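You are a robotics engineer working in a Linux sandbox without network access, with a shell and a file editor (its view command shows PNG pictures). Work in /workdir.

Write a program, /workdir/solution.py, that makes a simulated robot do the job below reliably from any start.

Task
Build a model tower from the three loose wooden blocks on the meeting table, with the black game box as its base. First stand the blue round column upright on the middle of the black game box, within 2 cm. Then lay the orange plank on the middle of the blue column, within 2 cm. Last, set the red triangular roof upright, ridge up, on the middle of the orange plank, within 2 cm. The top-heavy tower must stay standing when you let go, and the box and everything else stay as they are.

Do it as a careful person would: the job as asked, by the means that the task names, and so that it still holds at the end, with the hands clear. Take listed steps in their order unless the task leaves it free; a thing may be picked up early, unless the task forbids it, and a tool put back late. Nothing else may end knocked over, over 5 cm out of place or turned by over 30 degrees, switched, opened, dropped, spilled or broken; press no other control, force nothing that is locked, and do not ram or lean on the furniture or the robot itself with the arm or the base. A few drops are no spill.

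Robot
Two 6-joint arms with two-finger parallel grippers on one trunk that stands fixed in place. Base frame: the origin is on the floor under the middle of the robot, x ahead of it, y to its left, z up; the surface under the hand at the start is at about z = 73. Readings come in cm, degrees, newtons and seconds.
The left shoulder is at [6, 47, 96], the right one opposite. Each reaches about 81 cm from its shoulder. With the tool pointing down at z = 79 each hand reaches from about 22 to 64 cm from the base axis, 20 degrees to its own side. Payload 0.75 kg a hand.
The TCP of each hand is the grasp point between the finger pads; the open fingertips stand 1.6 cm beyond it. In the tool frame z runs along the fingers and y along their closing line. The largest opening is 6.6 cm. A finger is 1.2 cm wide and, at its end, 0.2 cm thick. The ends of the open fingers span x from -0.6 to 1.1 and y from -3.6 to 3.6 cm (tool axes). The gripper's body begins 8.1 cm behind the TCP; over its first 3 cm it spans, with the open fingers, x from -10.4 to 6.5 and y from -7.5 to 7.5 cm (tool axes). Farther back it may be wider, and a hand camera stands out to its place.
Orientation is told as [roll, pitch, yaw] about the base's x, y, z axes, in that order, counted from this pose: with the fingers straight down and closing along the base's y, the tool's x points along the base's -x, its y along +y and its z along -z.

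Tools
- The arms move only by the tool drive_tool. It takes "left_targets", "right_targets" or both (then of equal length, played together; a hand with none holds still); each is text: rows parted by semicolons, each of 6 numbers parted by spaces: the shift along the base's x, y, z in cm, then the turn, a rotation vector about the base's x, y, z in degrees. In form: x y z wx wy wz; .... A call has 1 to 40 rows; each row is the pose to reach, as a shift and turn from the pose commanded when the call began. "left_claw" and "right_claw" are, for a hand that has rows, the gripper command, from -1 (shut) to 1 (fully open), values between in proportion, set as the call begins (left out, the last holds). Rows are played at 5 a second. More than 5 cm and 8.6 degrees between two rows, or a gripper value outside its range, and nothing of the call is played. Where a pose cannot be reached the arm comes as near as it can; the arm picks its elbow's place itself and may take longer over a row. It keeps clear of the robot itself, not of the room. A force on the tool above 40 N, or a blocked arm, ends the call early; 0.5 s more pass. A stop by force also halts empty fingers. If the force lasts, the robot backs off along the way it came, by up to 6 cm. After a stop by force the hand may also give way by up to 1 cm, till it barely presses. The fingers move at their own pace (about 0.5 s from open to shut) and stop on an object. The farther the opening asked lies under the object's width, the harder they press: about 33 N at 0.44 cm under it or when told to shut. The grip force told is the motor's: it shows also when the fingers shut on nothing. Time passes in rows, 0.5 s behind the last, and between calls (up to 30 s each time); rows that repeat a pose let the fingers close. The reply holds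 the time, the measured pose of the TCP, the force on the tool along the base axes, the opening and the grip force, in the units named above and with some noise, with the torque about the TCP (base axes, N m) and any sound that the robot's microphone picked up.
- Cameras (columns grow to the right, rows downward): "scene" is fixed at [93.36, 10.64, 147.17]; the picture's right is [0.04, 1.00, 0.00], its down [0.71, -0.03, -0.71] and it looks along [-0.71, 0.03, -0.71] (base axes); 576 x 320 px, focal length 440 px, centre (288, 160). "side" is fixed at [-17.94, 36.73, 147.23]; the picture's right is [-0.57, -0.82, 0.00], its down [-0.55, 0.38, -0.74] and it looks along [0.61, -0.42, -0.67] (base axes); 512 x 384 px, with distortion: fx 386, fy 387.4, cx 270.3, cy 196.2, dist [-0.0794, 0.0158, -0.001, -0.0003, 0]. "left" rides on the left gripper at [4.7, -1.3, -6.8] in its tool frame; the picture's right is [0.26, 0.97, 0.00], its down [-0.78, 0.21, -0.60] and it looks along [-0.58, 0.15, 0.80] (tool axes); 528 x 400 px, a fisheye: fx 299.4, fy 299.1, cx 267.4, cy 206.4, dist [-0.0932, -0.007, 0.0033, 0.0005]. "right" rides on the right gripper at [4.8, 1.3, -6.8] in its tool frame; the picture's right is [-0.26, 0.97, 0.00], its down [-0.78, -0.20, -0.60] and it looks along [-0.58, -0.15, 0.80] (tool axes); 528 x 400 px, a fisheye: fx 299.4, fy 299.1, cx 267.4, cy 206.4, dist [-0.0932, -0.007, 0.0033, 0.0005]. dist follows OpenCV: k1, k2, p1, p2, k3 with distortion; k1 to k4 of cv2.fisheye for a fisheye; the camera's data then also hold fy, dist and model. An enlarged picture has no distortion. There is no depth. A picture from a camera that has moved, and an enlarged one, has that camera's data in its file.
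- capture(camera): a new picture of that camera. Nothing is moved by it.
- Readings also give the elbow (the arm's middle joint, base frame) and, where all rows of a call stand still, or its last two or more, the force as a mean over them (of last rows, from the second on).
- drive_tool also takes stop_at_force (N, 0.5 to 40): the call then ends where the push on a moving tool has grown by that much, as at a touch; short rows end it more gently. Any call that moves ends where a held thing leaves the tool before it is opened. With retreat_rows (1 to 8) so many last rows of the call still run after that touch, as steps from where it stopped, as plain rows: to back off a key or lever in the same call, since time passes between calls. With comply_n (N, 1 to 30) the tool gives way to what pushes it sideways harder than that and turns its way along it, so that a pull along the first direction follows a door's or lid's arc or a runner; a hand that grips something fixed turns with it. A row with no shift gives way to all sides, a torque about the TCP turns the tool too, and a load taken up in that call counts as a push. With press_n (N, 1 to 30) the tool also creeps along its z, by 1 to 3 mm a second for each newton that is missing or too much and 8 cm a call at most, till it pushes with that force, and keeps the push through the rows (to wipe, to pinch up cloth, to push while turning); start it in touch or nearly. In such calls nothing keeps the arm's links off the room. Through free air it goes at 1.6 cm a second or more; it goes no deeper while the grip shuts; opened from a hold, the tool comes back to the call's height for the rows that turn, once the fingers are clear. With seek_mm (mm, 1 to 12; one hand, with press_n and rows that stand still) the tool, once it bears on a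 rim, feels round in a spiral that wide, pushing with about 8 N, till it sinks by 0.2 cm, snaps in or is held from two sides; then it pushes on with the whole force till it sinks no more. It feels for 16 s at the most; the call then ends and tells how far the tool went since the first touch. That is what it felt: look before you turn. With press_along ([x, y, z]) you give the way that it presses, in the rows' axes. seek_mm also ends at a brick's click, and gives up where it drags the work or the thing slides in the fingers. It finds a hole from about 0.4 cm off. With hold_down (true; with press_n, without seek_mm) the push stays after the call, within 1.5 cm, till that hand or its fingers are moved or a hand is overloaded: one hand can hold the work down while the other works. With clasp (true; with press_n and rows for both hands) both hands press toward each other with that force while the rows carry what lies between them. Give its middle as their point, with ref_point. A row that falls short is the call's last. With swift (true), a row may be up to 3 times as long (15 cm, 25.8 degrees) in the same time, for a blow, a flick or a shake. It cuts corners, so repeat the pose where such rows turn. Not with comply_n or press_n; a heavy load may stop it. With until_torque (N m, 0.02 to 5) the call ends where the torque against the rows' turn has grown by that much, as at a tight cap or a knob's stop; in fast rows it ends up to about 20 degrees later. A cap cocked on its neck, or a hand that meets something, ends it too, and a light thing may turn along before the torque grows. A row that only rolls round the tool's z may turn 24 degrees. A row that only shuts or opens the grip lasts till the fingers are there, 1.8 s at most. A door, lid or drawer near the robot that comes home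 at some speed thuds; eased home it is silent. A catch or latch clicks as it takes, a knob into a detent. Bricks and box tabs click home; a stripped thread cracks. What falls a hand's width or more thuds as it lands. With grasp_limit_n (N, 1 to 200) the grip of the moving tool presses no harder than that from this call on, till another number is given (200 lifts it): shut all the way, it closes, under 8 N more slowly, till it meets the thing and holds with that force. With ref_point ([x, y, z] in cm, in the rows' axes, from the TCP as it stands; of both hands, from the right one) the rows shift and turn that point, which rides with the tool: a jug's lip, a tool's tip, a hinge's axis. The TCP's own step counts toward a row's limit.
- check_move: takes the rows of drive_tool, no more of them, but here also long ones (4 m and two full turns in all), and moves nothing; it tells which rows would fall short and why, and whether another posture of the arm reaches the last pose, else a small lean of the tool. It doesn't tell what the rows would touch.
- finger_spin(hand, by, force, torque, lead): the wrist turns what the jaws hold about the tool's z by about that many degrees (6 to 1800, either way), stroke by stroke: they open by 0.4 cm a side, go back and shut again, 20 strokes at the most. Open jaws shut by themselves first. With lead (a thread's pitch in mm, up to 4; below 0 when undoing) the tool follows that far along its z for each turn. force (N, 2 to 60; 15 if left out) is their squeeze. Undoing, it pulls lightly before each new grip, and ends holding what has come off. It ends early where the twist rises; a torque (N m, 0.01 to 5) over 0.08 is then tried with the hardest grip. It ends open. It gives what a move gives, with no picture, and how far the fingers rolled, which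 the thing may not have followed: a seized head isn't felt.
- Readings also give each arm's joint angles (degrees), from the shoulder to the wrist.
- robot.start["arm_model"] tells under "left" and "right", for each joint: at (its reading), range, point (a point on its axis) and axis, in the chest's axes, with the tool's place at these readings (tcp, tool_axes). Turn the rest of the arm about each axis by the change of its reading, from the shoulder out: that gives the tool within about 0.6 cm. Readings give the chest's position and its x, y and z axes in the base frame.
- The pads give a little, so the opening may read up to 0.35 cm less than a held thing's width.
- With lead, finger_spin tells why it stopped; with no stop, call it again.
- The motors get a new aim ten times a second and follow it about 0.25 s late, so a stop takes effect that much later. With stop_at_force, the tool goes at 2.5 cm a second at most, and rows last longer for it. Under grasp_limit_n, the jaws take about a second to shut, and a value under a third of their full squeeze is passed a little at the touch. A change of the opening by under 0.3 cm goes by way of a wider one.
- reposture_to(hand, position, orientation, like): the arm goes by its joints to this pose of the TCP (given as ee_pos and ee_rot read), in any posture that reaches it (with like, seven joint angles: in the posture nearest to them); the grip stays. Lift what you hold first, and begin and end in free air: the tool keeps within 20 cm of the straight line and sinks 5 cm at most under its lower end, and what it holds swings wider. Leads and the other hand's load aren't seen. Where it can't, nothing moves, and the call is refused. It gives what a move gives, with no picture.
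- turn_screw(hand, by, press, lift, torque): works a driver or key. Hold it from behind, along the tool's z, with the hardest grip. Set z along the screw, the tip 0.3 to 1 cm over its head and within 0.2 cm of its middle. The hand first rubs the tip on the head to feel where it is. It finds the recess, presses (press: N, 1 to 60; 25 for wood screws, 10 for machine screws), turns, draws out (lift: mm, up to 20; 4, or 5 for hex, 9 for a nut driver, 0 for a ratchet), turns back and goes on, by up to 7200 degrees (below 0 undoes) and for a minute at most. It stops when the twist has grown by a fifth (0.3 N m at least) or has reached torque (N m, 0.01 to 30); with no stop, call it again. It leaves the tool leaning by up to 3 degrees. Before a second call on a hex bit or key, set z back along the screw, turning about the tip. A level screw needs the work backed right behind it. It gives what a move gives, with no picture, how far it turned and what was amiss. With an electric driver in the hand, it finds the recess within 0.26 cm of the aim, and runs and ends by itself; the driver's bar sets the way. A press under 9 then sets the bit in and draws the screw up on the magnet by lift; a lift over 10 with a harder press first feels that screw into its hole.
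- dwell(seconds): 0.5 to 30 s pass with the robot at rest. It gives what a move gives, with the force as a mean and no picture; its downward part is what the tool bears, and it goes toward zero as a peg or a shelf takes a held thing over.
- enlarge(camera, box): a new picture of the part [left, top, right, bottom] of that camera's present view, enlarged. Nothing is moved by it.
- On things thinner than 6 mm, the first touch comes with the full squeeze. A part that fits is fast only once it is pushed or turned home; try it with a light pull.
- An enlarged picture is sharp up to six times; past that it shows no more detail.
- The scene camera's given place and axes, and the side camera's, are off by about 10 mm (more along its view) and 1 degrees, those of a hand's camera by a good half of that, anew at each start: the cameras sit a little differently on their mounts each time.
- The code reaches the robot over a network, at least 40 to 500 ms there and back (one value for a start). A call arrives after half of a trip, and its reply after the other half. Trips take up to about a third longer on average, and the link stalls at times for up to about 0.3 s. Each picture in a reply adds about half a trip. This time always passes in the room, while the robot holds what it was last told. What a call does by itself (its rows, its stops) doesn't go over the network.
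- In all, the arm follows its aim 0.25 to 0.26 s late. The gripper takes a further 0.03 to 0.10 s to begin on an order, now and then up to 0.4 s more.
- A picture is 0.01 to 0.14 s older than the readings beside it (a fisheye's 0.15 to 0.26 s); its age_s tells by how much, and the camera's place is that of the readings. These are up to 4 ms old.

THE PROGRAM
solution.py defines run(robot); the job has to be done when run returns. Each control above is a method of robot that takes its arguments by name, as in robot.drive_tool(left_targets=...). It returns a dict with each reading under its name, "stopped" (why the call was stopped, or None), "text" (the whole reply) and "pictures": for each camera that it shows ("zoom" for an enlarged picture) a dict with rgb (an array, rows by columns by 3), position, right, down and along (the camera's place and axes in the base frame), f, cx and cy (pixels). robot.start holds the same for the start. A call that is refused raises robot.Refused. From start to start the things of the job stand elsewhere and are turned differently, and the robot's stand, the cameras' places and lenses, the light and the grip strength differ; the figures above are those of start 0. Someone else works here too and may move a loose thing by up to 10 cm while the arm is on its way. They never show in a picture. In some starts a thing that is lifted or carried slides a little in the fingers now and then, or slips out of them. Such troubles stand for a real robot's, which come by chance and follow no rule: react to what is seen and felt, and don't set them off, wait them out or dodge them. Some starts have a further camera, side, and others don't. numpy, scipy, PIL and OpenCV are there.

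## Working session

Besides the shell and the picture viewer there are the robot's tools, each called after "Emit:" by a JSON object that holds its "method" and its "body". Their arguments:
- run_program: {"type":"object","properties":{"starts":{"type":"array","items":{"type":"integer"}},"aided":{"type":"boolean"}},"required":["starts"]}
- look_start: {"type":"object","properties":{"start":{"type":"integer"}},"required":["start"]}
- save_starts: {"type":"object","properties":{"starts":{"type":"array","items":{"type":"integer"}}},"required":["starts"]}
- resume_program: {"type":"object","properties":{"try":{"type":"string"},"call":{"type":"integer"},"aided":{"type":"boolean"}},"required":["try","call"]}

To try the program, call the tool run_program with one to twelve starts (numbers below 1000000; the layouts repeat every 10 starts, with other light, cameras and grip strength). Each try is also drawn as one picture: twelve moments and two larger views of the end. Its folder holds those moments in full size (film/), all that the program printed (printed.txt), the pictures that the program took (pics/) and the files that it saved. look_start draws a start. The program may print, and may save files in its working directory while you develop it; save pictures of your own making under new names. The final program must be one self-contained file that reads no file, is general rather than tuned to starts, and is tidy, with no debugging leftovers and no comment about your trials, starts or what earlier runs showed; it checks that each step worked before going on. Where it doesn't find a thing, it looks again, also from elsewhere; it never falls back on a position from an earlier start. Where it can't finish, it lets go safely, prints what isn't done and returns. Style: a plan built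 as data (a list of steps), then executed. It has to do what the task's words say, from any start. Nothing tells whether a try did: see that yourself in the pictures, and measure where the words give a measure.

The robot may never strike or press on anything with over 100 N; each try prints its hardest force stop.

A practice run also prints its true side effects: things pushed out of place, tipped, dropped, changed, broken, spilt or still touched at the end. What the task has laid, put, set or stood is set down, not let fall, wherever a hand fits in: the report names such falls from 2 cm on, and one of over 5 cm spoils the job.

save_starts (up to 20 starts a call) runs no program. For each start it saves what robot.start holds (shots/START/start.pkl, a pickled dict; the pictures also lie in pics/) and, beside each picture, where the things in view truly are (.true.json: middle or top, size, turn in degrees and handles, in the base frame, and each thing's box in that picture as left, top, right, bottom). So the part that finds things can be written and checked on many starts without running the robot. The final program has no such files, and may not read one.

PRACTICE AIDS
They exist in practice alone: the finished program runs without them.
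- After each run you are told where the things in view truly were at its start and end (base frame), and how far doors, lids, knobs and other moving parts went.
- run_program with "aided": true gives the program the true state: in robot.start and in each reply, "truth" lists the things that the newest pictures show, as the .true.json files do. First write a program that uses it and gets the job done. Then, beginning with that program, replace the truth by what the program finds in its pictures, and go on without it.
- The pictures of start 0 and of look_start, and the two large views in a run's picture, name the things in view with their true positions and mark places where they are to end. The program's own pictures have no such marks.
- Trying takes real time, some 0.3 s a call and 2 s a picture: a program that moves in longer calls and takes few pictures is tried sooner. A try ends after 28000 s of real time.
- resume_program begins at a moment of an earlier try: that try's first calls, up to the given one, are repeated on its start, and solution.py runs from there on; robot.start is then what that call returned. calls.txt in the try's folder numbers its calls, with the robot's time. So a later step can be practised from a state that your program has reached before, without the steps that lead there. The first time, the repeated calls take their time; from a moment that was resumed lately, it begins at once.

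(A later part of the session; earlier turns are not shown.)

```bash
cd /workdir; cat src/p1_geom.py src/p2*.py src/p3*.py
```

```text
"""Builds a tower on the black game box: blue column, orange plank, red roof.

The arms' readings are a few degrees off, so every grasp and every set-down is steered by the
hand's own camera: the known shapes of the blocks and the print on the box's lid are fitted to
its pictures, which gives the true pose of the hand against the work.

Lengths are in cm, angles in degrees, poses are 4 x 4 matrices in the base frame.
"""
from collections import Counter
from contextlib import suppress
from copy import copy
from dataclasses import dataclass, replace
from itertools import product

import cv2
import numpy as np
from scipy.linalg import block_diag
from scipy.ndimage import (binary_fill_holes, distance_transform_edt, gaussian_filter, gaussian_filter1d,
                           map_coordinates)
from scipy.spatial import ConvexHull
from scipy.spatial.transform import Rotation

TABLE_Z = 73.0
BOX_SIZE = np.array([28.0, 19.0, 4.0])
LID_Z = TABLE_Z + BOX_SIZE[2]
WORK_MIDDLE = np.array([45.0, 0.0])
UP = np.array([0.0, 0.0, 1.0])
FINGERS_DOWN = np.diag([-1.0, 1.0, -1.0])
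FIRM = (1e-3,) * 6                      # the slack of a pose that is taken as known


class Trouble(Exception):
    """A step did not work out; the message tells what was seen or felt."""

    most_repeats = 7                    # how often the same may happen before the job is given up


class Dropped(Trouble):
    """A block has left the fingers at some place."""

    most_repeats = 12

    def __init__(self, block, place):
        super().__init__(f"the {block.name} is no longer between the fingers")
        self.block, self.place = block, place


class Blocked(Trouble):
    """A hand has been stopped in some pose."""

    most_repeats = 5

    def __init__(self, hand, reason):
        super().__init__(f"the {hand.side} arm was stopped: {reason}")
        self.tool = hand.pose


class Hopeless(Trouble):
    """A trouble that no further try would get round."""

    most_repeats = 1


# ---------------------------------------------------------------- geometry

def rot(vector):
    return Rotation.from_rotvec(vector, degrees=True).as_matrix()


def turn_of(matrix):
    return Rotation.from_matrix(matrix).as_rotvec(degrees=True)


def pose(position=(0, 0, 0), axes=np.eye(3)):
    """One pose, or a stack of them."""
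    stack = np.broadcast_shapes(np.shape(position)[:-1], np.shape(axes)[:-2])
    result = np.tile(np.eye(4), stack + (1, 1))
    result[..., :3, :3], result[..., :3, 3] = axes, position
    return result


def inverse(frame):
    return np.linalg.inv(frame)


def apply(frame, points):
    """Points of a frame in the base frame; with a stack of frames, for each of them."""
    points = np.asarray(points, float)
    origin = frame[..., None, :3, 3] if frame.ndim > 2 and points.ndim > 1 else frame[..., :3, 3]
    return points @ np.swapaxes(frame[..., :3, :3], -1, -2) + origin


def moved(frame, step):
    """The frame shifted by step[:3] and turned about its own origin by step[3:]."""
    step = np.pad(np.asarray(step, float), (0, 6 - len(step)))
    return pose(frame[..., :3, 3] + step[:3], rot(step[3:]) @ frame[..., :3, :3])


def step_between(start, end):
    return np.r_[end[:3, 3] - start[:3, 3], turn_of(end[:3, :3] @ start[:3, :3].T)]


def doubt_of(slack):
    """The covariance of a pose that may be off by about this shift and turn."""
    return np.diag(np.square(slack))


def norm(vectors):
    return np.linalg.norm(vectors, axis=-1)


def unit(vectors):
    return vectors / np.maximum(norm(vectors), 1e-9)[..., None]


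def wrap(angle, period=360.0):
    return (angle + period / 2) % period - period / 2


def bearing(vector):
    return np.degrees(np.arctan2(vector[..., 1], vector[..., 0]))


def angle_about(axis, start, end):
    return np.degrees(np.arctan2(np.sum(np.cross(start, end) * axis, -1), np.sum(start * end, -1)))


def tilt_of(direction):
    return np.degrees(np.arccos(np.clip(direction[..., 2], -1, 1)))


def along_line(start, end, spacing, trim=0.0):
    """Evenly spread points of a segment, and its direction at each of them."""
    start, end = np.asarray(start, float), np.asarray(end, float)
    length, direction = norm(end - start), unit(end - start)
    count = max(1, round((length - 2 * trim) / spacing))
    marks = trim + (np.arange(count) + 0.5) / count * (length - 2 * trim)
    return start + marks[:, None] * direction, np.tile(direction, (count, 1))


# ---------------------------------------------------------------- pictures

class View:
    """A picture and its camera, which sits at `mount` on a `carrier` (a hand, or itself)."""

    def __init__(self, picture, carrier, doubt=doubt_of(FIRM), mount=np.eye(4)):
        self.rgb = cv2.GaussianBlur(picture["rgb"].astype(np.float32), (0, 0), 0.7)
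        self.size = np.array(self.rgb.shape[1::-1])
        self.focal = np.array([picture["f"], picture.get("fy", picture["f"])], float)
        self.centre = np.array([picture["cx"], picture["cy"]]) - 0.5
        self.dist = np.asarray(picture.get("dist", np.zeros(5)), float)
        self.fisheye = picture.get("model") == "fisheye"
        self.carrier, self.doubt, self.mount = carrier, doubt, mount
        self.dark_rim = np.zeros(self.rgb.shape[:2], bool)
        if self.fisheye:
            rows, columns = np.indices(self.dark_rim.shape)
            self.dark_rim = np.hypot(columns - self.centre[0], rows - self.centre[1]) > 0.93 * self.focal[0]
        self.fingers = np.zeros_like(self.dark_rim)     # pixels that show the camera's own fingers
        self.opening = 0.0                              # their gap, in which they hide nothing
        self.held = None                                # a block in the carrier, with its pose there
        self.screens = {}                               # poses of the blocks that may hide others

    @property
    def camera(self):
        return self.carrier @ self.mount

    def pixels(self, points):
        """Where points of the base frame fall; those out of the lens's field land far outside."""
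        local = apply(inverse(self.camera), points)
        radius = np.maximum(norm(local[..., :2]), 1e-9)
        angle = np.arctan2(radius, local[..., 2])
        if self.fisheye:
            flat = local[..., :2] * (self._fisheye_radius(np.minimum(angle, 1.7)) / radius)[..., None]
        else:
            flat = local[..., :2] * (np.tan(np.minimum(angle, 1.1)) / radius)[..., None]
            flat = self._distorted(flat)
        return flat * self.focal + self.centre

    def rays(self, pixels):
        """Directions in the base frame that the pixels look along."""
        seen = (np.asarray(pixels, float) - self.centre) / self.focal
        if self.fisheye:
            radius = np.maximum(norm(seen), 1e-9)
            angle = radius.copy()
            for _ in range(12):
                angle = np.minimum(angle + radius - self._fisheye_radius(angle), 1.5)
            flat = seen * (np.tan(angle) / radius)[..., None]
        else:
            flat = seen
            for _ in range(8):
                flat = flat + seen - self._distorted(flat)
        local = np.concatenate([flat, np.ones_like(flat[..., :1])], axis=-1)
        return unit(local) @ self.camera[:3, :3].T

    def on_level(self, pixels, height):
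        """The points at that height which the pixels show."""
        rays, eye = self.rays(pixels), self.camera[:3, 3]
        return eye + rays * ((height - eye[2]) / np.minimum(rays[..., 2], -1e-3))[..., None]

    def shows(self, pixels, points=None):
        """Whether the pixels, which are to show these points, lie in the picture and are not covered."""
        inside = np.all((pixels >= 1) & (pixels <= self.size - 2), axis=-1)
        column, row = np.moveaxis(np.clip(pixels + 0.5, 0, self.size - 1).astype(int), -1, 0)
        covered = self.fingers[row, column]
        if points is not None:
            covered = covered & (abs(apply(inverse(self.carrier), points)[..., 1]) > self.opening / 2 + 0.4)
        return inside & ~covered & ~self.dark_rim[row, column]

    def sees(self, points, shape=None):
        """Whether no known thing, other than their own shape, stands before the points."""
        clear = np.ones(points.shape[:-1], bool)
        held = {self.held[0]: self.carrier @ self.held[1]} if self.held else {}
        for block, frame in {**self.screens, **held}.items():
            if block is not shape:
                clear &= ~block.covers(frame, self.camera[:3, 3], points)
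        return clear

    def scale(self, points):
        """Pixels per cm at these points."""
        return self.focal[0] / norm(points - self.camera[:3, 3])

    def play(self, point):
        """By how many pixels a point may be off, given the doubt about the camera's place."""
        shift, turn = np.sqrt(np.diag(self.doubt).reshape(2, 3).mean(1))
        return shift * self.scale(point) + np.radians(turn) * self.focal[0]

    def sample(self, pixels, image=None):
        image = self.rgb if image is None else image
        where = [pixels[..., 1], pixels[..., 0]]
        if image.ndim == 2:
            return map_coordinates(image, where, order=1, mode="nearest")
        return np.stack([self.sample(pixels, image[..., c]) for c in range(image.shape[2])], -1)

    def _fisheye_radius(self, angle):
        return angle * np.polyval([*self.dist[3::-1], 1.0], angle ** 2)

    def _distorted(self, flat):
        k1, k2, p1, p2, k3 = self.dist
        x, y = flat[..., 0], flat[..., 1]
        r2 = x * x + y * y
        gain = np.polyval([k3, k2, k1, 1.0], r2)
        return np.stack([x * gain + 2 * p1 * x * y + p2 * (r2 + 2 * x * x),
                         y * gain + p1 * (r2 + 2 * y * y) + 2 * p2 * x * y], -1)


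def told_pose(picture):
    axes = np.column_stack([picture["right"], picture["down"], picture["along"]])
    return pose(picture["position"], Rotation.from_matrix(axes).as_matrix())


# ---------------------------------------------------------------- the box's lid

class Lid:
    """The print on the lid, from the lid's middle: x along the title, y toward it."""

    BLACK, SKY, SUN, TITLE = (40, 40, 40), (225, 195, 150), (225, 180, 60), (130, 128, 122)
    HILLS = [(60, 115, 65), (205, 205, 200), (50, 85, 150)]
    STATIONS = [-12.55, -8.33, -4.05, 0.1, 4.35, 8.6, 12.75]
    RIDGES = [[3.87] * 7,
              [-0.5, -0.35, 0.2, -0.62, -1.75, -0.33, -0.97],
              [-3.47, -3.3, -2.05, -3.55, -2.95, -1.6, -2.25],
              [-3.47, -5.25, -3.42, -5.92, -5.33, -6.12, -5.45],
              [-8.42] * 7]
    SUN_MIDDLE, SUN_RADII = np.array([3.85, 1.15]), np.array([2.3, 1.25])
    TITLE_CORNERS = [(-10.7, 4.95), (10.95, 4.95), (10.95, 8.65), (-10.7, 8.65)]

    def __init__(self):
        ridges = [np.column_stack([self.STATIONS, ridge]) for ridge in self.RIDGES]
        bands = [self.BLACK, self.SKY, *self.HILLS, self.BLACK]
        angles = np.linspace(0, 2 * np.pi, 25)
        sun = self.SUN_MIDDLE + self.SUN_RADII * np.column_stack([np.cos(angles), np.sin(angles)])
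        self.patches = [(np.vstack([upper, lower[::-1]]), colour)
                        for upper, lower, colour in zip(ridges, ridges[1:], bands[1:])]
        self.patches += [(sun, self.SUN), (np.array(self.TITLE_CORNERS), self.TITLE)]
        borders = [(ridge, above, below) for ridge, above, below in zip(ridges, bands, bands[1:])]
        for upper, lower, colour in zip(ridges, ridges[1:], bands[1:]):
            borders += [([upper[0], lower[0]], colour, self.BLACK),
                        ([upper[-1], lower[-1]], self.BLACK, colour)]
        borders.append((sun, self.SUN, self.SKY))
        rows = []
        for line, left, right in borders:
            for start, end in zip(line, line[1:]):
                if norm(end - start) > 0.2:
                    points, tangents = along_line([*start, 0], [*end, 0], 0.4, trim=0.05)
                    rows += [(p, t, left, right) for p, t in zip(points, tangents)]
        self.points, self.tangents, self.left, self.right = (np.array(c, float) for c in zip(*rows))

    def template(self, cell):
        """The lid seen from above, rows along y and columns along x."""
        fine = 8 / cell
        width, height = np.round(BOX_SIZE[:2] / cell).astype(int)
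        image = np.full((height * 8, width * 8, 3), self.BLACK, np.float32)
        for corners, colour in self.patches:
            cv2.fillPoly(image, [np.int32((corners + BOX_SIZE[:2] / 2) * fine)], colour)
        return cv2.resize(image, (width, height), interpolation=cv2.INTER_AREA)

    def edges(self, view, frame, reach):
        """Where the print's borders are found, within `reach` pixels of where they should be."""
        scan = Scan(view, apply(frame, self.points), self.tangents @ frame[:3, :3].T, reach, BOX)
        left, right = self.left[scan.kept], self.right[scan.kept]
        wanted = unit(left - right)[:, None]
        contrast = scan.ahead(scan.colours) - scan.behind(scan.colours)
        likeness = np.sum(unit(contrast) * wanted, -1)
        for side, colour in ((scan.ahead, left), (scan.behind, right)):
            likeness -= 0.5 * np.maximum(0, norm(tint(side(scan.colours)) - tint(colour)[:, None]) - 0.3)
        return scan.best(np.sum(scan.slope * wanted, -1), np.clip((likeness - 0.7) / 0.2, 0, 1))


def tint(colours):
    """Colours apart from their brightness; dark ones count as grey."""
    mean = colours.mean(-1, keepdims=True)
    return (colours - mean) / (mean + 40)


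# ---------------------------------------------------------------- fitting shapes to pictures

@dataclass
class Edges:
    """Points of a shape, and how far along the normals they were found in a picture."""
    points: np.ndarray
    normals: np.ndarray
    offsets: np.ndarray
    weights: np.ndarray         # from 0 to 1: how surely each was found
    shares: np.ndarray          # from 0 to 1: how much each counts; little if foreshortened or in glare


class Scan:
    """Colour profiles across a shape's edges; they run to the left of each edge's direction."""

    def __init__(self, view, points, tangents, reach, shape=None, side=3):
        """Edges are sought within `reach` pixels, and the colours beside them `side` pixels off."""
        pixels = view.pixels(points)
        self.kept = view.shows(pixels, points) & view.sees(points, shape)
        self.points, pixels = points[self.kept], pixels[self.kept]
        way = (view.pixels(self.points + 0.05 * tangents[self.kept]) - pixels) / 0.05
        self.normals = unit(np.column_stack([way[:, 1], -way[:, 0]]))
        self.reach, self.side = reach, side
        self.marks = np.arange(-reach - side, reach + side + 1.0)
        self.pixels = pixels[:, None] + self.marks[:, None] * self.normals[:, None]
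        self.colours = view.sample(self.pixels)
        self.slope = gaussian_filter1d(self.colours, 0.8, axis=1, order=1, mode="nearest") * side / 3
        dazzle = np.clip((self.colours[:, reach:-reach].min((1, 2)) - 170) / 50, 0, 0.9)
        self.shares = np.minimum(1, 1.2 * norm(way) / view.scale(self.points)) * (1 - dazzle)
        shown = view.shows(self.pixels, self.points[:, None])
        self.usable = shown & self.ahead(shown) & self.behind(shown) & (abs(self.marks) <= reach)

    def ahead(self, values):
        return np.roll(values, -self.side, axis=1)

    def behind(self, values):
        return np.roll(values, self.side, axis=1)

    def best(self, strength, likeness):
        """Each profile's most fitting peak of strength."""
        before, after = np.roll(strength, 1, axis=1), np.roll(strength, -1, axis=1)
        peak = self.usable & (strength >= before) & (strength > after) & (strength > 1.5)
        quality = peak * likeness * strength ** 2 / (strength ** 2 + 5.0 ** 2)
        chosen = np.argmax(quality * np.exp(-0.7 * (self.marks / self.reach) ** 2), axis=1)
        at = np.arange(len(chosen)), chosen
        bend = np.minimum(before[at] - 2 * strength[at] + after[at], -1e-6)
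        offsets = self.marks[chosen] + np.clip(0.5 * (before[at] - after[at]) / bend, -0.5, 0.5)
        return Edges(self.points, self.normals, offsets, quality[at], self.shares)


@dataclass
class Fit:
    """A shape as fitted to a view."""
    view: View                  # at its corrected place
    pose: np.ndarray
    doubt: np.ndarray           # about that pose
    found: float                # how many of the shape's edge points were found
    sought: float               # how many are in view

    @property
    def support(self):
        return self.found / max(1, self.sought)


def fit(view, shape, frame, slack, reaches, start=None):
    """Moves a shape within its slack, and the view's carrier within its doubt, till the edges agree.

    The carrier sets out from `start`, if that is given.
    """
    priors = view.carrier, frame
    firmness = np.linalg.inv(block_diag(view.doubt, doubt_of(slack)))
    view = copy(view)
    view.carrier = view.carrier if start is None else start
    for reach in reaches:
        edges = shape.edges(view, frame, reach)
        here = view.pixels(edges.points)
        pull = np.column_stack([np.sum((view.pixels(edges.points + 0.01 * axis) - here) * edges.normals, -1)
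                                for axis in np.eye(3)]) / 0.01
        jacobian = np.hstack([-pull, -np.radians(np.cross(edges.points - view.carrier[:3, 3], pull)),
                              pull, np.radians(np.cross(edges.points - frame[:3, 3], pull))])
        drift = np.r_[step_between(priors[0], view.carrier), step_between(priors[1], frame)]
        step = np.zeros(12)
        for scale in np.geomspace(0.7 * reach, max(0.7, 0.12 * reach), 6):
            misses = (edges.offsets - jacobian @ step) / scale
            trust = edges.weights * np.maximum(edges.shares, 0.5) / (1 + misses ** 2) ** 1.5
            weighted = jacobian.T * trust / (3.0 ** 2 * max(1, scale))
            doubt = np.linalg.inv(weighted @ jacobian + firmness)
            step = doubt @ (weighted @ edges.offsets - firmness @ drift)
        view.carrier, frame = moved(view.carrier, step[:6]), moved(frame, step[6:])
    view.doubt = doubt[:6, :6]
    edges = shape.edges(view, frame, 4)
    near = abs(edges.offsets) < np.maximum(1.5, 0.09 * view.scale(edges.points))
    return Fit(view, frame, doubt[6:, 6:], edges.shares @ (near & (edges.weights > 0.15)), edges.shares.sum())


def narrowing(reach, rounds=5):
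    """Search ranges in pixels for the rounds of a fit."""
    return (*np.geomspace(np.clip(reach, 4, 45), 3, rounds).round().astype(int), 3)


LID = Lid()


def top_view(view, middle, half, cell, height, shape):
    """The picture laid onto a level square, rows along y and columns along x, and what it shows."""
    marks = np.arange(-half + cell / 2, half, cell)
    x, y = np.meshgrid(middle[0] + marks, middle[1] + marks)
    points = np.stack([x, y, np.full_like(x, height)], -1)
    pixels = view.pixels(points)
    return view.sample(pixels).astype(np.float32), view.shows(pixels, points) & view.sees(points, shape)


def lid_candidates(view, middle, half, cell=0.5):
    """The likeliest poses of the lid in a view, from matching its print at every turn."""
    def relief(colours, shown):
        layers = np.dstack([2 * tint(colours), np.log(colours.mean(-1) + 40)]).astype(np.float32)
        weight = np.float32(shown)[..., None]

        def around(values):
            return (cv2.GaussianBlur(values * weight, (0, 0), 2 / cell)
                    / (cv2.GaussianBlur(weight, (0, 0), 2 / cell)[..., None] + 1e-3))

        layers = (layers - around(layers)) * weight
        return layers / np.sqrt(around(layers ** 2).sum(-1, keepdims=True) + 0.1 ** 2)

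    image = relief(*top_view(view, middle, half, cell, LID_Z, BOX))
    template = LID.template(cell)
    template = relief(template, np.ones(template.shape[:2]))
    centre = (len(image) - 1) / 2
    peaks = []
    for yaw in range(0, 360, 5):
        turned = cv2.warpAffine(image, cv2.getRotationMatrix2D((centre, centre), yaw, 1), image.shape[:2])
        _, score, _, corner = cv2.minMaxLoc(cv2.matchTemplate(turned, template, cv2.TM_CCORR))
        offset = (np.add(corner, (np.array(template.shape[1::-1]) - 1) / 2) - centre) * cell
        peaks.append((score, pose([*middle[:2], LID_Z], rot([0, 0, yaw])) @ pose([*offset, 0])))
    return [frame for _, frame in sorted(peaks, key=lambda peak: -peak[0])[:6]]


def find_lid(view, believed):
    """The lid as fitted in a view, where it is believed to be or anywhere else; None if not there."""
    def poses():
        if believed is not None:
            yield believed
        yield from lid_candidates(view, WORK_MIDDLE, 55)

    for frame in poses():
        lid = fit(view, LID, frame, (3, 3, 1e-3, 1e-3, 1e-3, 8), narrowing(16))
        if lid.found >= 100 and lid.support >= 0.5:
            return lid
    return None


def align(view, lid, start=None):
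    """The view at the place that the lid's print tells; None if too little of that is made out."""
    loose, fits = copy(view), []
    for loose.doubt in (view.doubt, 16 * view.doubt):
        rough = fit(loose, LID, lid, FIRM, narrowing(max(8, 2.5 * loose.play(lid[:3, 3])), 7), start)
        fine = fit(view, LID, lid, FIRM, narrowing(4, 2), rough.view.carrier)
        fits.append(fine if fine.found > 0.75 * rough.found else rough)
    best = max(fits, key=lambda result: result.found)
    step = step_between(view.carrier, best.view.carrier)
    likely = start is not None or step @ np.linalg.solve(view.doubt + doubt_of([0.25] * 6), step) < 6 ** 2
    return best.view if likely and best.found >= 25 and best.support >= 0.55 else None


# ---------------------------------------------------------------- the fingers

class Fingers:
    """The outline of both fingers as the hand's camera sees it, in the tool frame."""

    # x, y beyond the pad, z: down the edge that is far from the camera, over the tip, and up again
    OUTLINE = np.array([[-1.76, 0.46, -3.0], [-0.14, 0.03, 1.63], [0.87, 0.03, 1.63], [0.87, 0.2, 1.63],
                        [1.79, 2.22, -3.0]])
    KNUCKLE = np.array([[2.9, 2.6, -4.6], [2.6, 3.0, -6.0], [-1.0, 3.0, -7.5], [-3.0, 0.8, -6.5]])

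    def __init__(self, opening):
        self.opening = opening

    def _placed(self, corners, side):
        return (corners + [0, self.opening / 2, 0]) * [1, side, 1]

    def edges(self, view, frame, reach):
        lines = []
        for side in (-1, 1):
            outline = self._placed(self.OUTLINE, side)[::side]
            lines += [along_line(start, end, 0.12, trim=0.05) for start, end in zip(outline, outline[1:])]
        points, tangents = (np.vstack(part) for part in zip(*lines))
        scan = Scan(view, apply(frame, points), tangents @ frame[:3, :3].T, reach)
        inner, outer = scan.behind(scan.colours), scan.ahead(scan.colours)
        grey = np.clip((0.3 - norm(tint(inner))) / 0.15, 0, 1) * np.clip((170 - inner.mean(-1)) / 60, 0, 1)
        unlike = np.clip(np.maximum(norm(tint(outer)) / 0.25, outer.mean(-1) / 60 - 1.5), 0.2, 1)
        return scan.best(norm(scan.slope), grey * unlike)

    def cover(self, view):
        """Marks the fingers in a view of their own hand."""
        mask = np.zeros(view.fingers.shape, np.uint8)
        for side in (-1, 1):
            corners = self._placed(np.vstack([self.OUTLINE, self.KNUCKLE]), side)
            line = np.vstack([along_line(start, end, 0.2)[0]
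                              for start, end in zip(corners, np.roll(corners, -1, axis=0))])
            cv2.fillPoly(mask, [np.int32(view.pixels(apply(view.carrier, line)))], 1)
        view.fingers, view.opening = cv2.dilate(mask, np.ones((5, 5))) > 0, self.opening


def fit_mount(picture, told_mount, opening):
    """Where a hand's camera truly sits, judged by the fingers in its picture, and how sure that is."""
    view = View(picture, told_mount, doubt_of((0.6, 0.6, 0.6, 0.4, 0.4, 0.4)))
    fits = [fit(view, Fingers(opening), np.eye(4), FIRM, narrowing(30, 6), moved(told_mount, shift))
            for shift in np.vstack([np.zeros(3), 0.45 * np.eye(3), -0.45 * np.eye(3)])]
    best = max(fits, key=lambda result: result.support)
    return best.view.carrier, best.support
```

```bash
cd /workdir; cat src/p4*.py src/p5*.py
```

```text
# ---------------------------------------------------------------- the blocks

class Block:
    """A convex block. Its frame lies in the middle of its foot, with z up and y across its width."""

    ROUNDING = 0.1

    def __init__(self, name, corners, hues=None, pinches=(), tumbles=(), ridged=False):
        self.name, self.hues = name, hues
        self.pinches = pinches          # where it can be gripped: how far from its middle, and how high
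        self.corners = np.array(corners, float)
        self.low, self.high = self.corners.min(0), self.corners.max(0)
        self.width, self.height = self.high[1] - self.low[1], self.high[2]
        self.middle = self.corners.mean(0)
        self.round = len(self.corners) > 8
        self.rests = [rot(turn) for turn in [(0, 0, 0), *tumbles]]
        self.flips = np.array([np.eye(4), pose(self.height * UP, rot([0, 180, 0]))][:1 if ridged else 2])
        hull = ConvexHull(self.corners)
        self.planes = np.unique(hull.equations.round(6), axis=0)
        borders = [(*self.corners[np.intersect1d(hull.simplices[one], hull.simplices[other])],
                    hull.equations[one, :3], hull.equations[other, :3])
                   for one, others in enumerate(hull.neighbors) for other in others
                   if one < other and hull.equations[one, :3] @ hull.equations[other, :3] < 0.999]
        rows = [(point, tangent, first, second) for start, end, first, second in borders
                for point, tangent in zip(*along_line(start, end, 0.25, min(0.2, norm(end - start) / 4)))]
        points, self.tangents, self.first, self.second = (np.array(column) for column in zip(*rows))
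        self.flatness = np.sum(self.first * self.second, -1)
        self.cores = points - self.ROUNDING * (self.first + self.second) / (1 + self.flatness[:, None])

    def resting(self, rest, spot, yaw):
        """The pose in which it lies on one of its faces with its middle over a spot of a surface."""
        axes = rot([0, 0, yaw]) @ self.rests[rest]
        middle, bottom = axes @ self.middle, (self.corners @ axes[2]).min()
        return pose(np.asarray(spot) - [middle[0], middle[1], bottom], axes)

    def restings(self, point, level, eye):
        """Its distinct poses on a level, upright and tumbled, in which the eye sees it around a point."""
        frames = []
        for rest in range(len(self.rests)):
            turns = 1 if self.round and not rest else 360 if self is ROOF and rest else 180
            height = apply(self.resting(rest, level * UP, 0), self.middle)[2]
            x, y, _ = eye + (point - eye) * (eye[2] - height) / (eye[2] - point[2])
            frames += [self.resting(rest, [x, y, level], yaw) for yaw in range(0, turns, 12)]
        return frames

    def settled(self, frame, level):
        """The pose that it takes when let go in this one, on a surface at that height."""
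        poses = [(alike, rest) for alike in self.alike(frame) for rest in range(len(self.rests))]
        alike, rest = max(poses, key=lambda pair: pair[0][2, :3] @ self.rests[pair[1]][2])
        yaw = turn_of(alike[:3, :3] @ self.rests[rest].T)[2]
        return self.resting(rest, [*apply(frame, self.middle)[:2], level], yaw)

    def tilted(self, frame, angle):
        """This pose tipped about the block's y, with an edge left at the level of its foot."""
        tipped = frame @ pose(axes=rot([0, angle, 0]))
        return moved(tipped, (frame[2, 3] - apply(tipped, self.corners)[:, 2].min()) * UP)

    def on_side(self, frame):
        """Whether its width stands upright, so that no fingers can span it."""
        return not self.round and abs(frame[2, 1]) > 0.9

    def stands_round(self, frame):
        return self.round and abs(frame[2, 2]) > 0.9

    def alike(self, frame):
        """The poses that look the same as this one."""
        spins = pose(axes=rot(np.outer(range(0, 360, 10 if self.round else 180), UP)))
        return (frame @ spins @ self.flips[:, None]).reshape(-1, 4, 4)

    def gap(self, frame, points):
        """About how far the points lie from it."""
        local = apply(inverse(frame), points)
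        beyond = np.maximum(self.low - local, local - self.high)
        if self.round:
            beyond[..., :2] = norm(local[..., :2])[..., None] - self.width / 2
        return beyond.max(-1)

    def paint(self, colours):
        """How much the colours look like this block's, from 0 to 1."""
        red, green, blue = np.moveaxis(colours, -1, 0)
        hue = np.degrees(np.arctan2(3 ** 0.5 * (green - blue), 2 * red - green - blue))
        middle, spread, fade = self.hues
        rich = np.ptp(colours, axis=-1) / (colours.max(-1) + 20)
        return np.clip(1 - (abs(wrap(hue - middle)) - spread) / fade, 0, 1) * np.clip(rich / 0.15 - 0.7, 0, 1)

    def covers(self, frame, eye, points, margin=0.2):
        """Which of the points it hides from the eye."""
        to_local = inverse(frame)
        points = points + 3 * margin * unit(eye - points)
        start = self.planes[:, :3] @ apply(to_local, eye) + self.planes[:, 3] - margin
        end = apply(to_local, points) @ self.planes[:, :3].T + self.planes[:, 3] - margin
        crossing = start / np.where(abs(start - end) < 1e-9, 1e-9, start - end)
        enters = np.where(start > 0, np.where(end < 0, crossing, 2), 0).max(-1)
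        leaves = np.where((start <= 0) & (end > 0), crossing, 1).min(-1)
        return enters < leaves

    def outline(self, frame, eye):
        """Points on its visible edges, their directions, and which of them bound its silhouette."""
        sight = unit(self.cores - apply(inverse(frame), eye))
        first, second = -np.sum(self.first * sight, -1), -np.sum(self.second * sight, -1)
        rim = (first > 0) != (second > 0)
        shown = rim | ((np.minimum(first, second) > 0.08) & (self.flatness < 0.8))
        across = unit(np.cross(self.tangents, sight))
        sense = np.sign(np.sum(across * (self.first + self.second), -1))[:, None]
        bulge = np.where(rim[:, None], across * sense, unit(self.first + self.second))
        return (apply(frame, (self.cores + self.ROUNDING * bulge)[shown]),
                (self.tangents * sense)[shown] @ frame[:3, :3].T, rim[shown])

    def edges(self, view, frame, reach):
        points, tangents, rim = self.outline(frame, view.camera[:3, 3])
        middle = apply(frame, self.middle)
        scale = view.scale(middle)
        scan = Scan(view, points, tangents, reach, self, int(np.clip(0.22 * scale, 3, 8)))
        inner, outer = scan.behind(scan.colours), scan.ahead(scan.colours)
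        core = self.paint(view.sample(view.pixels(0.6 * scan.points + 0.4 * middle)))[:, None]
        return scan.best(norm(scan.slope), self._likeness(inner, outer, rim[scan.kept, None], scale, core))

    def _likeness(self, inner, outer, rim, scale, core=0.0):
        """How much the colours on both sides fit an edge.

        From near, glare may hide the paint; so may shade or mirroring, where it shows farther in (`core`).
        """
        step = norm(inner - outer) / (0.5 * norm(inner + outer) + 40)
        paints = self.paint(np.array([inner, outer]))
        hidden = np.clip((np.min([inner, outer], -1) - 130) / 50, core, 1)
        faces = np.maximum(paints, 0.4 * nearness(scale) * hidden)
        likeness = np.where(rim, faces[0] * (1 - 0.5 * paints[1]), 0.5 * faces.min(0))
        return likeness * np.clip(step / 0.15 - 0.2, 0, 1)

    def looks(self, view, frame):
        """At this pose: how much of it would show, is painted, is in glare, and how it stands out."""
        points, _, rim = self.outline(frame, view.camera[:3, 3])
        middle = apply(frame, self.middle)

        def colours_at(scale):
            spots = middle + scale * (points[rim] - middle)
            pixels = view.pixels(spots)
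            return view.sample(pixels), view.shows(pixels, spots) & view.sees(spots, self)

        inner, shown = (np.concatenate(part) for part in zip(*map(colours_at, (0.2, 0.45, 0.7))))
        outer, around = colours_at(1.35)
        if shown.sum() < 10 or around.sum() < 10:
            return 0.0, 0.0, 0.0, 0.0
        paint = self.paint(inner[shown])
        glow = np.percentile(paint * inner[shown].max(-1), 70)
        rival = np.percentile((self.paint(outer) * outer.max(-1))[around], 60)
        return shown.mean(), paint.mean(), np.mean(inner[shown].min(-1) > 190), glow / (rival + 60)

    def search(self, view, frames, radius, count):
        """The best few of the poses, each slid across the view by up to `radius` to fit its edges."""
        grid = np.arange(-radius, radius + 0.01, 0.35)
        slides = np.stack(np.meshgrid(grid, grid), -1).reshape(-1, 2)
        slides = slides[norm(slides) <= radius + 0.01]
        results = []
        for frame in frames:
            points, tangents, rim = (part[::3] for part in self.outline(frame, view.camera[:3, 3]))
            middle = apply(frame, self.middle)
            pixels, scale = view.pixels(points), view.scale(middle)
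            way = unit(view.pixels(points + 0.05 * tangents) - pixels)
            outward = np.column_stack([way[:, 1], -way[:, 0]]) * max(1.5, 0.3 * scale)
            pixels = pixels + scale * slides[:, None]
            inner, outer = view.sample(pixels - outward), view.sample(pixels + outward)
            likeness = self._likeness(inner, outer, rim, scale)
            shown = view.shows(pixels, points) & view.shows(pixels + outward, points)
            scores = np.sum(likeness * shown, -1) / (shown.sum(-1) + 0.2 * len(points))
            best = np.argmax(scores)
            place = view.on_level(view.pixels(middle) + scale * slides[best], middle[2])
            results.append((scores[best], moved(frame, place - middle)))
        return [frame for _, frame in sorted(results, key=lambda result: -result[0])[:count]]


def nearness(scale):
    """From 0 to 1: whether a block is so large in a picture that its outline alone tells it."""
    return np.clip((scale - 9) / 6, 0, 1)


def cuboid(*spans):
    return np.stack(np.meshgrid(*spans, indexing="ij"), -1).reshape(-1, 3)


COLUMN = Block("blue column",
               [(1.8 * np.cos(a), 1.8 * np.sin(a), z) for a in np.arange(32) * np.pi / 16 for z in (0, 5)],
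               hues=(-140, 15, 15), pinches=[(0, 2.5)], tumbles=[(0, 90, 0)])
PLANK = Block("orange plank", cuboid((-4, 4), (-2, 2), (0, 2)),
              hues=(26, 10, 8), pinches=[(0, 1.0), (2, 1.0), (3, 1.0)], tumbles=[(0, 90, 0), (90, 0, 0)])
ROOF = Block("red roof", [(x, y, z) for x, z in ((-3.5, 0), (3.5, 0), (0, 3.5)) for y in (-2, 2)],
             hues=(-3, 9, 8), pinches=[(0, 1.3), (1.8, 0.9)], tumbles=[(0, 135, 0), (90, 0, 0)], ridged=True)
BOX = Block("black game box", cuboid((-14, 14), (-9.5, 9.5), (-4, 0)))
PLATE = Block("robot's base plate", cuboid((-19, 19), (-61, 61), (78.3, 83.3)))
LOOSE = (COLUMN, PLANK, ROOF)


@dataclass
class Sighting:
    """A block as fitted in one view."""
    view: View                  # at its corrected place
    pose: np.ndarray
    shown: float                # the share of the block that this view can show
    credit: float               # from 0 to 1: how surely it is the block


def sight(view, block, frames, radius):
    """The best fit of a resting block within about `radius` of one of these poses."""
    sightings = []
    starts = block.search(view, frames, radius, 3 + len(frames) // 20)
    for frame in starts + frames * (len(frames) == 1):
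        shift, turn = min(radius, 1.5), 1e-3 if block.stands_round(frame) else 20
        scale = view.scale(apply(frame, block.middle))
        result = fit(view, block, frame, (shift, shift, 1e-3, 1e-3, 1e-3, turn), narrowing(0.7 * scale))
        shown, paint, glare, glow = block.looks(result.view, result.pose)
        colour = min(1, paint / 0.8) * np.clip((glow - 0.6) / 0.35, 0, 1)
        colour = max(colour, nearness(scale) * min(1, paint / (0.4 - 0.3 * glare)))
        credit = result.support * colour * min(1, np.sqrt(shown / 0.8)) * (1 if frame[2, 2] > 0.9 else 0.93)
        sightings.append(Sighting(result.view, result.pose, shown, credit))
    return max(sightings, key=lambda sighting: sighting.credit)


def colour_peaks(view, block, middle, half, level, count, cell=0.5):
    """Points over a level where a patch of the block's size and colour stands out all round."""
    height = level + block.middle[2]
    image, shown = top_view(view, middle, half, cell, height, block)
    value = np.float32(block.paint(image) * np.log(1 + np.ptp(image, axis=-1) / 30))
    weight = cv2.GaussianBlur(np.float32(shown), (0, 0), 0.7 / cell)
    core = cv2.GaussianBlur(value * shown, (0, 0), 0.7 / cell) / (weight + 1e-3)
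    angles = np.arange(12) * np.pi / 6
    ring = [np.roll(np.where(weight > 0.3, core, np.nan), np.round(shift).astype(int), (0, 1))
            for shift in 5.5 / cell * np.column_stack([np.cos(angles), np.sin(angles)])]
    lift = np.sort(np.nan_to_num(core - np.array(ring), nan=0.1), axis=0)[1:6].mean(0) * (weight > 0.5)
    lift = cv2.GaussianBlur(np.float32(lift), (0, 0), 0.8 / cell)
    rows, columns = np.nonzero((lift == cv2.dilate(lift, np.ones((11, 11)))) & (lift > 0.04))
    spots = np.array(middle[:2]) - half + cell * (np.column_stack([columns, rows]) + 0.5)
    return [np.r_[spots[index], height] for index in np.argsort(-lift[rows, columns])[:count]]


class Clues:
    """What close looks and the hands have told of a block's whereabouts."""

    def __init__(self):
        self.last_place = None
        self.decoys = []                # places where it seemed to be, but wasn't

    def trust(self, frame):
        """How much a sighting in this pose counts."""
        far = self.last_place is not None and norm((frame[:3, 3] - self.last_place)[:2]) > 20
        return 0.3 ** (far + sum(norm(frame[:3, 3] - decoy) < 3 for decoy in self.decoys))


def find_block(views, block, lid, tops, believed, clues):
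    """The block's pose that the views agree on best, or None if none convinces.

    It is sought where it is believed to be, on the table, on the lid and on the `tops` of other blocks.
    """
    def merit(frame):
        checks = [sight(view, block, [frame], 1.05) for view in views]
        return sum(max(check.credit - 0.45, -0.15 * check.shown) for check in checks) * clues.trust(frame)

    rated = [] if believed is None else [(merit(believed) + 0.2, believed)]
    if rated and rated[0][0] > 0.8:
        return believed
    for view in views:
        peaks = colour_peaks(view, block, WORK_MIDDLE, 45, TABLE_Z, 8 if block is PLANK else 4)
        points = [point for point in peaks if BOX.gap(lid, point) > 0]
        points += [point for point in colour_peaks(view, block, lid[:3, 3], 20, LID_Z, 3)
                   if BOX.gap(lid, point - block.middle) < 1]
        points += [top + block.middle for top in tops]
        eye = view.camera[:3, 3]
        sightings = [sight(view, block, block.restings(point, point[2] - block.middle[2], eye), 2.0)
                     for point in points]
        if believed is not None:
            sightings.append(sight(view, block, [believed], 3.5))
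        sightings.sort(key=lambda sighting: -sighting.credit * clues.trust(sighting.pose))
        rated += [(merit(sighting.pose) + 0.01 * sighting.credit, sighting.pose)
                  for sighting in sightings[:2] if sighting.credit > 0.45]
    score, frame = max(rated, key=lambda pair: pair[0], default=(0, None))
    return frame if score > 0.12 else None


# ---------------------------------------------------------------- free space

class Room:
    """Where a hand may be. Space is free from where a camera saw table or floor through it, upward."""

    CELL = 1.5
    LOW, HIGH = np.array([9.0, -63.0, TABLE_Z]), np.array([90.0, 63.0, 116.0])

    def __init__(self):
        marks = [np.arange(low, high, self.CELL) for low, high in zip(self.LOW, self.HIGH)]
        self.cells = np.stack(np.meshgrid(*marks, indexing="ij"), -1)
        self.ground = self.cells[:, :, 0]
        rise = np.maximum(0, self.cells[..., 2] - PLATE.high[2])
        self.free = self.cells[..., 0] < PLATE.high[0] + 5 + 0.7 * rise     # the arms' own room
        self.taken = np.zeros(self.ground.shape[:2], bool)      # some other thing was seen there
        self.wood = np.zeros_like(self.taken)                   # the table's top was seen there
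        self.danger = np.zeros(self.free.shape)

    def add(self, view):
        """Takes in a view; the known things that screen it count as free, as they are avoided anyway."""
        wood, bare, coloured = self._classify(view)
        bare = distance_transform_edt(bare) > max(0, 3 * view.play(np.r_[WORK_MIDDLE, TABLE_Z]) - 30)
        pixels = view.pixels(self.cells)
        shown = view.shows(pixels)
        column, row = np.moveaxis(np.clip(pixels + 0.5, 0, view.size - 1).astype(int), -1, 0)
        self.free |= shown & bare[row, column] & (self.cells[..., 2] < view.camera[2, 3] - 3)
        on_ground = shown[..., 0] & view.sees(self.ground)
        self.wood |= on_ground & (wood & bare)[row, column][..., 0]
        self.taken |= on_ground & coloured[row, column][..., 0]
        for block, frame in view.screens.items():
            self.free[..., 0] |= block.gap(frame, self.ground) < 1.5
        filled = ~np.logical_or.accumulate(self.free, axis=2)
        self.danger = gaussian_filter(filled * np.where(self.taken, 1.0, 0.3)[..., None], 1.0)

    def danger_at(self, points):
        index = np.moveaxis((points - self.LOW) / self.CELL, -1, 0)
        return map_coordinates(self.danger, index, order=1, mode="nearest")

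    def on_table(self, points):
        index = ((points - self.LOW) / self.CELL)[:, :2].T
        return map_coordinates(binary_fill_holes(self.wood), index, order=0)

    def spots(self, poses):
        """Places on the table with room for a block and a hand."""
        inland = distance_transform_edt(np.pad(self.wood, 1))[1:-1, 1:-1] * self.CELL
        spots = self.ground[::2, ::2][inland[::2, ::2] > 5.5]
        for block, frame in poses.items():
            spots = spots[block.gap(frame, spots) > 6.0]
        return spots

    @staticmethod
    def _classify(view):
        """The pixels in the colour of the table's wood, those that show table or floor, and all but greys."""
        red, green, blue = np.moveaxis(cv2.GaussianBlur(view.rgb, (0, 0), 1.5), -1, 0)
        redness = (red - green) / (red + 20)
        wood = (redness > 0.27) & (redness < 0.47) & (green > blue)
        level = np.percentile(red[wood], 60) if wood.any() else 255
        bare = (redness / 0.37 + 0.8 * blue / level > 1.05) & (redness < 0.47) & ~view.fingers
        bare = cv2.morphologyEx(np.uint8(bare), cv2.MORPH_CLOSE, np.ones((3, 3)))
        count, parts = cv2.connectedComponents(cv2.morphologyEx(bare, cv2.MORPH_OPEN, np.ones((5, 5))))
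        on_table = np.bincount(parts[wood], minlength=count) > 0.015 * wood.size
        return wood, on_table[parts] & (parts > 0), abs(red - blue) > 0.2 * (red + 20)
```

```bash
cd /workdir; cat src/p6*.py
```

```text
# ---------------------------------------------------------------- the arms

PINCH = np.array([0.35, 0.0, 1.1])      # where the fingertips grip, in the tool frame
WRIST = np.array([0.0, 0.0, -20.0])
ARM_LENGTH = 60.6                       # from the shoulder to the wrist
MOST_STRETCH = 59.5                     # how much of that length is used
FULLY_OPEN = 6.6
SAG = 2.0                               # how far the tool trails below its command when it rises
STAND_OFF = pose([1.5, 0, -8.0])        # from a grip to where the hand looks at it, in the tool frame
HAND_BODY = np.vstack([cuboid((-3.5, 0, 3.5), np.linspace(-7.5, 7.5, 6), (-12, -8.1)),
                       cuboid((-10.4, -7), (-3, 0, 3), (-14, -11, -8.1)),
                       cuboid((3.5, 6.2), (-3, 0, 3), (-10, -6.7)),
                       cuboid((-3.5, 3.5), (-3.5, 0, 3.5), (-23, -19, -15.5))])
OPEN_FINGERS = np.linspace(cuboid((-0.14, 0.36, 0.87), (-3.6, -3.3, 3.3, 3.6), (1.63,)),
                           cuboid((-2.8, 0, 2.6), (-6.5, -4.1, 4.1, 6.5), (-5.5,)), 9).reshape(-1, 3)


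def posture(shoulder, poses):
    """For poses of a tool: the arm's stretch, its angles and points of the forearm.

    The angles are the wrist's three, and the upper arm's over the level.
    """
    wrist, fingers = apply(poses, WRIST), poses[..., :3, 2]
    line, stretch = unit(wrist - shoulder), norm(wrist - shoulder)
    level = unit(np.cross(UP, line))
    bend = np.arccos(np.minimum(stretch / ARM_LENGTH, 1))[..., None]
    forearm = line * np.cos(bend) + np.cross(level, line) * np.sin(bend)
    hinge = unit(np.cross(forearm, fingers))
    angles = (angle_about(forearm, level, hinge), angle_about(hinge, forearm, fingers),
              angle_about(fingers, hinge, poses[..., :3, 1]), 90 - tilt_of(line) + np.degrees(bend[..., 0]))
    points = [wrist - back * forearm + 3 * (side * level - UP) for back in (5, 10, 15) for side in (-1, 1)]
    return stretch, angles, np.stack(points, -2)


def within_reach(shoulder, tools, stretch):
    """The poses, drawn toward the shoulder where they would stretch the arm farther than this."""
    line = apply(tools, WRIST) - shoulder
    pulled = tools.copy()
    pulled[:, :2, 3] -= np.maximum(0, norm(line) - stretch)[:, None] * unit(line[:, :2])
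    return pulled


def hand_pose(pinch, yaw, lean):
    """The tool's pose with the fingertips at a point, facing `yaw` and leaning forward by `lean`."""
    return pose(pinch, rot([0, 0, yaw]) @ rot([0, -lean, 0]) @ FINGERS_DOWN) @ pose(-PINCH)


def blend(start, end, shares, anchor=PINCH, spin=0.0):
    """Poses between two poses; the anchor goes straight, and `spin` adds a full turn either way."""
    yaw = wrap(bearing(end[:3, 1]) - bearing(start[:3, 1])) + spin
    rest = turn_of(rot([0, 0, -yaw]) @ end[:3, :3] @ start[:3, :3].T)
    shares = np.asarray(shares, float)[:, None]
    axes = rot(shares * yaw * UP) @ rot(shares * rest) @ start[:3, :3]
    return pose((1 - shares) * apply(start, anchor) + shares * apply(end, anchor), axes) @ pose(-anchor)


def paced(path, stride, turn):
    """The path in even steps, no longer than `stride` cm and `turn` degrees."""
    steps = np.array([step_between(*pair) for pair in zip(path, path[1:])])
    ticks = np.r_[0, np.cumsum(np.maximum(norm(steps[:, :3]) / stride, norm(steps[:, 3:]) / turn) + 1e-6)]
    count = int(np.ceil(ticks[-1]))
    places = np.interp(np.linspace(0, ticks[-1], count + 1), ticks, np.arange(len(path)))
    starts = np.minimum(places.astype(int), len(steps) - 1)
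    return np.array([moved(path[start], steps[start] * share)
                     for start, share in zip(starts, places - starts)])


class Errors:
    """How a tool lies against its reading: by a lasting part, and one that changes with the posture."""

    LASTING = (0.6, 0.6, 0.3, 2.0, 2.3, 1.2, 4.0)   # a shift; turns about the arm's axes and the tool's z
    PASSING = (0.4, 0.4, 0.35, 1.1, 1.1, 1.1)
    MEMORY = 40.0                                   # the way over which the passing part is forgotten

    def __init__(self, shoulder):
        self.shoulder = shoulder
        self.unknown = doubt_of(self.LASTING + self.PASSING)
        self.values, self.covariance = np.zeros(len(self.unknown)), self.unknown

    def step(self, tool):
        return self._effect(tool) @ self.values

    def doubt(self, tool):
        return self._effect(tool) @ self.covariance @ self._effect(tool).T

    def learn(self, tool, correction, doubt):
        """Takes in a correction of the tool's pose, and the doubt that remains after it."""
        gain = self.covariance @ self._effect(tool).T @ np.linalg.inv(self.doubt(tool))
        self.values = self.values + gain @ correction
        self.covariance = self.covariance + gain @ (doubt - self.doubt(tool)) @ gain.T

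    def fade(self, step):
        """Allows for a move of the tool."""
        way = 0.5 + norm(step[:3]) + 0.3 * norm(step[3:])
        kept = np.repeat([1, np.exp(-way / self.MEMORY)], [len(self.LASTING), len(self.PASSING)])
        self.values = kept * self.values
        self.covariance = np.outer(kept, kept) * self.covariance + (1 - kept ** 2) * self.unknown

    def _effect(self, tool):
        ahead = unit((apply(tool, WRIST) - self.shoulder) * [1, 1, 0])
        axes = np.array([ahead, np.cross(UP, ahead), UP, tool[:3, 2]])
        turns = np.hstack([np.radians(np.cross(axes, 12 * tool[:3, 2])), axes])
        return np.hstack([np.eye(6, 3), turns.T, np.eye(6)])


class Hand:
    """One arm with its gripper and camera. Its poses are true ones, as far as pictures have told."""

    def __init__(self, robot, side):
        self.robot, self.side = robot, side
        self.sign = 1 if side == "left" else -1
        self.shoulder = np.array([6.0, 47.0 * self.sign, 96.0])
        self.errors = Errors(self.shoulder)
        self.lead = np.zeros(6)         # of the command against the reading
        self.load = None                # the block that it holds
        self.hold = None                # that block's pose in the tool frame
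        self.parked = False
        self.reading = np.eye(4)
        self._read(robot.start)
        self.last_view = None
        self.mount = None
        self.mounts = []                # the camera's place as judged from pictures of the open fingers

    @property
    def pose(self):
        return moved(self.reading, self.errors.step(self.reading))

    @property
    def command(self):
        return moved(self.reading, self.lead)

    @property
    def doubt(self):
        return self.errors.doubt(self.reading)

    @property
    def play(self):
        """How far the tool may lie beside where it is believed to."""
        return np.sqrt(np.trace(self.doubt[:2, :2]))

    @property
    def strained(self):
        """Whether the lag and the force both tell that the tool has met something below or beside it."""
        below, beside = -self.lead[2], norm(self.lead[:2])
        return (below > 1.1 and self.push > 14) or beside > (1.5 if self.torque > 0.75 else 2.5)

    def learn(self, view):
        """Takes in where a view of its camera has shown the tool to be."""
        correction = step_between(self.reading, view.carrier) - self.errors.step(self.reading)
        self.errors.learn(self.reading, correction, view.doubt)

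    def calibrate(self, picture):
        told = inverse(self.reading) @ told_pose(picture)
        mount, support = fit_mount(picture, told, self.opening)
        self.mounts.append((step_between(told, mount), support ** 8))
        steps, weights = zip(*self.mounts)
        self.mount = moved(told, np.average(steps, 0, np.add(weights, 1e-6)))

    def capture(self):
        self._read(self.robot.dwell(seconds=0.5))
        self._check_load()
        return self.robot.capture(camera=self.side)["pictures"][self.side]

    def view(self, picture, screens):
        view = self.last_view = View(picture, self.pose, self.doubt, self.mount)
        view.screens, view.held = screens, (self.load, self.hold) if self.load else None
        Fingers(self.opening).cover(view)
        return view

    def follow(self, path):
        """Moves along a path through free air, and comes to rest on or a little above its end."""
        pace = (1.6, 5.0) if self.load else (2.5, 7.0)
        path = paced(path, *pace)
        leads = np.outer(np.linspace(1, 0, len(path)), self.lead * [1, 1, 0, 1, 1, 1]) + [0, 0, SAG, 0, 0, 0]
        aims = np.array([moved(self._as_read(frame), lead) for frame, lead in zip(path, leads)])
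        aims = paced([self.command, *within_reach(self.shoulder, aims, MOST_STRETCH)], *pace)
        for first in range(1, len(aims), 24):
            self._drive([step_between(self.command, aim) for aim in aims[first:first + 24]])

    def ease(self, goal, stride=1.0, tolerance=0.15, tries=3):
        """Closes in on a pose in short steps, each corrected by the readings, unless it has sunk past it."""
        count = int(np.ceil(norm(apply(goal, PINCH) - apply(self.pose, PINCH)) / stride + 1e-6))
        shares = np.minimum(np.arange(count + tries) + 1, count) / count
        for index, stage in enumerate(blend(self.pose, goal, shares)):
            miss = step_between(self.reading, self._as_read(stage))
            if index >= count and (miss[2] > 0.3 or norm(miss[:3]) < tolerance and norm(miss[3:]) < 1.2):
                break
            rows = int(max(norm(miss[:3]) / 1.0, norm(miss[3:]) / 3.0)) + 1
            self._drive([miss * (row + 1) / rows for row in range(rows)])
            if self.strained:
                self._drive(np.outer([0.5, 1], -self.lead))
                raise Blocked(self, "it is held back by more than the joints' friction explains")

    def touch_down(self, gap, patience=1.0):
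        """Sinks till the held block is felt to rest, and says whether it does.

        Friction holds the arm up as well, so before the gap is closed the command has to go on
        in vain by as much as `patience`.
        """
        floor, pressed = self.reading[2, 3] - gap, 0.0
        while self.reading[2, 3] > floor - 1.4:
            height = self.reading[2, 3]
            step = np.clip(height - floor - 0.1, 0.2, 0.4)
            self._drive([np.r_[-step * UP, 0, 0, 0]])
            sunk = height - self.reading[2, 3]
            pressed = pressed + step - sunk if sunk < step / 2 else 0.0
            if pressed > (patience if self.reading[2, 3] > floor + 0.15 else 0.1):
                if pressed > 0.45:
                    self._drive([np.r_[(pressed - 0.2) * UP, 0, 0, 0]])
                return True
        return False

    def back_off(self):
        self.follow(np.array([self.pose, self.pose @ STAND_OFF]))

    def shut(self):
        self._drive(np.zeros((5, 6)), claw=-1)

    def take_up(self, block, frame):
        """Notes that it holds a block that lay in this pose; the fingers have squared and centred it."""
        hold = inverse(self.pose) @ frame
        across = hold[:3, 1] * np.sign(hold[1, 1] or 1)
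        turn = unit(np.cross(across, [0, 1, 0])) * np.degrees(np.arccos(min(across[1], 1)))
        middle = apply(hold, block.middle) * [1, 0, 1]
        self.load, self.hold = block, pose(middle, rot(turn) @ hold[:3, :3]) @ pose(-block.middle)

    def release(self):
        self.load = self.hold = None
        self._drive(np.zeros((4, 6)), claw=1)

    def _as_read(self, true_pose):
        return moved(true_pose, -self.errors.step(true_pose))

    def _drive(self, rows, claw=None):
        aim = moved(self.command, rows[-1])
        text = "; ".join(" ".join(f"{value:.3f}" for value in row) for row in rows)
        order = {f"{self.side}_targets": text}
        if claw is not None:
            order[f"{self.side}_claw"] = claw
        self.parked = False
        try:
            reply = self.robot.drive_tool(**order)
        except self.robot.Refused as refusal:
            raise Trouble(f"a move was refused: {refusal}") from refusal
        self._read(reply)
        miss, cut_short = step_between(self.reading, aim), "out of reach" in reply["text"]
        self.lead = np.zeros(6) if reply["stopped"] or cut_short else miss
        self._check_load()
        if reply["stopped"] or norm(miss[:3]) + 0.2 * norm(miss[3:]) > (2.5 if cut_short else 6):
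            raise Blocked(self, reply["stopped"] or "it fell short of its path")

    def _check_load(self):
        if self.load and self.opening < 1.5:
            lost, self.load, self.hold = self.load, None, None
            raise Dropped(lost, self.pose[:3, 3])

    def _read(self, reply):
        turn = Rotation.from_euler("xyz", reply[f"{self.side}_ee_rot"], degrees=True).as_matrix()
        before, self.reading = self.reading, pose(reply[f"{self.side}_ee_pos"], turn @ FINGERS_DOWN)
        self.errors.fade(step_between(before, self.reading))
        self.opening = float(reply[f"{self.side}_grip_width"])
        self.push = reply[f"{self.side}_ft_force"][2]
        self.torque = norm(reply[f"{self.side}_wrist_torque"])
```

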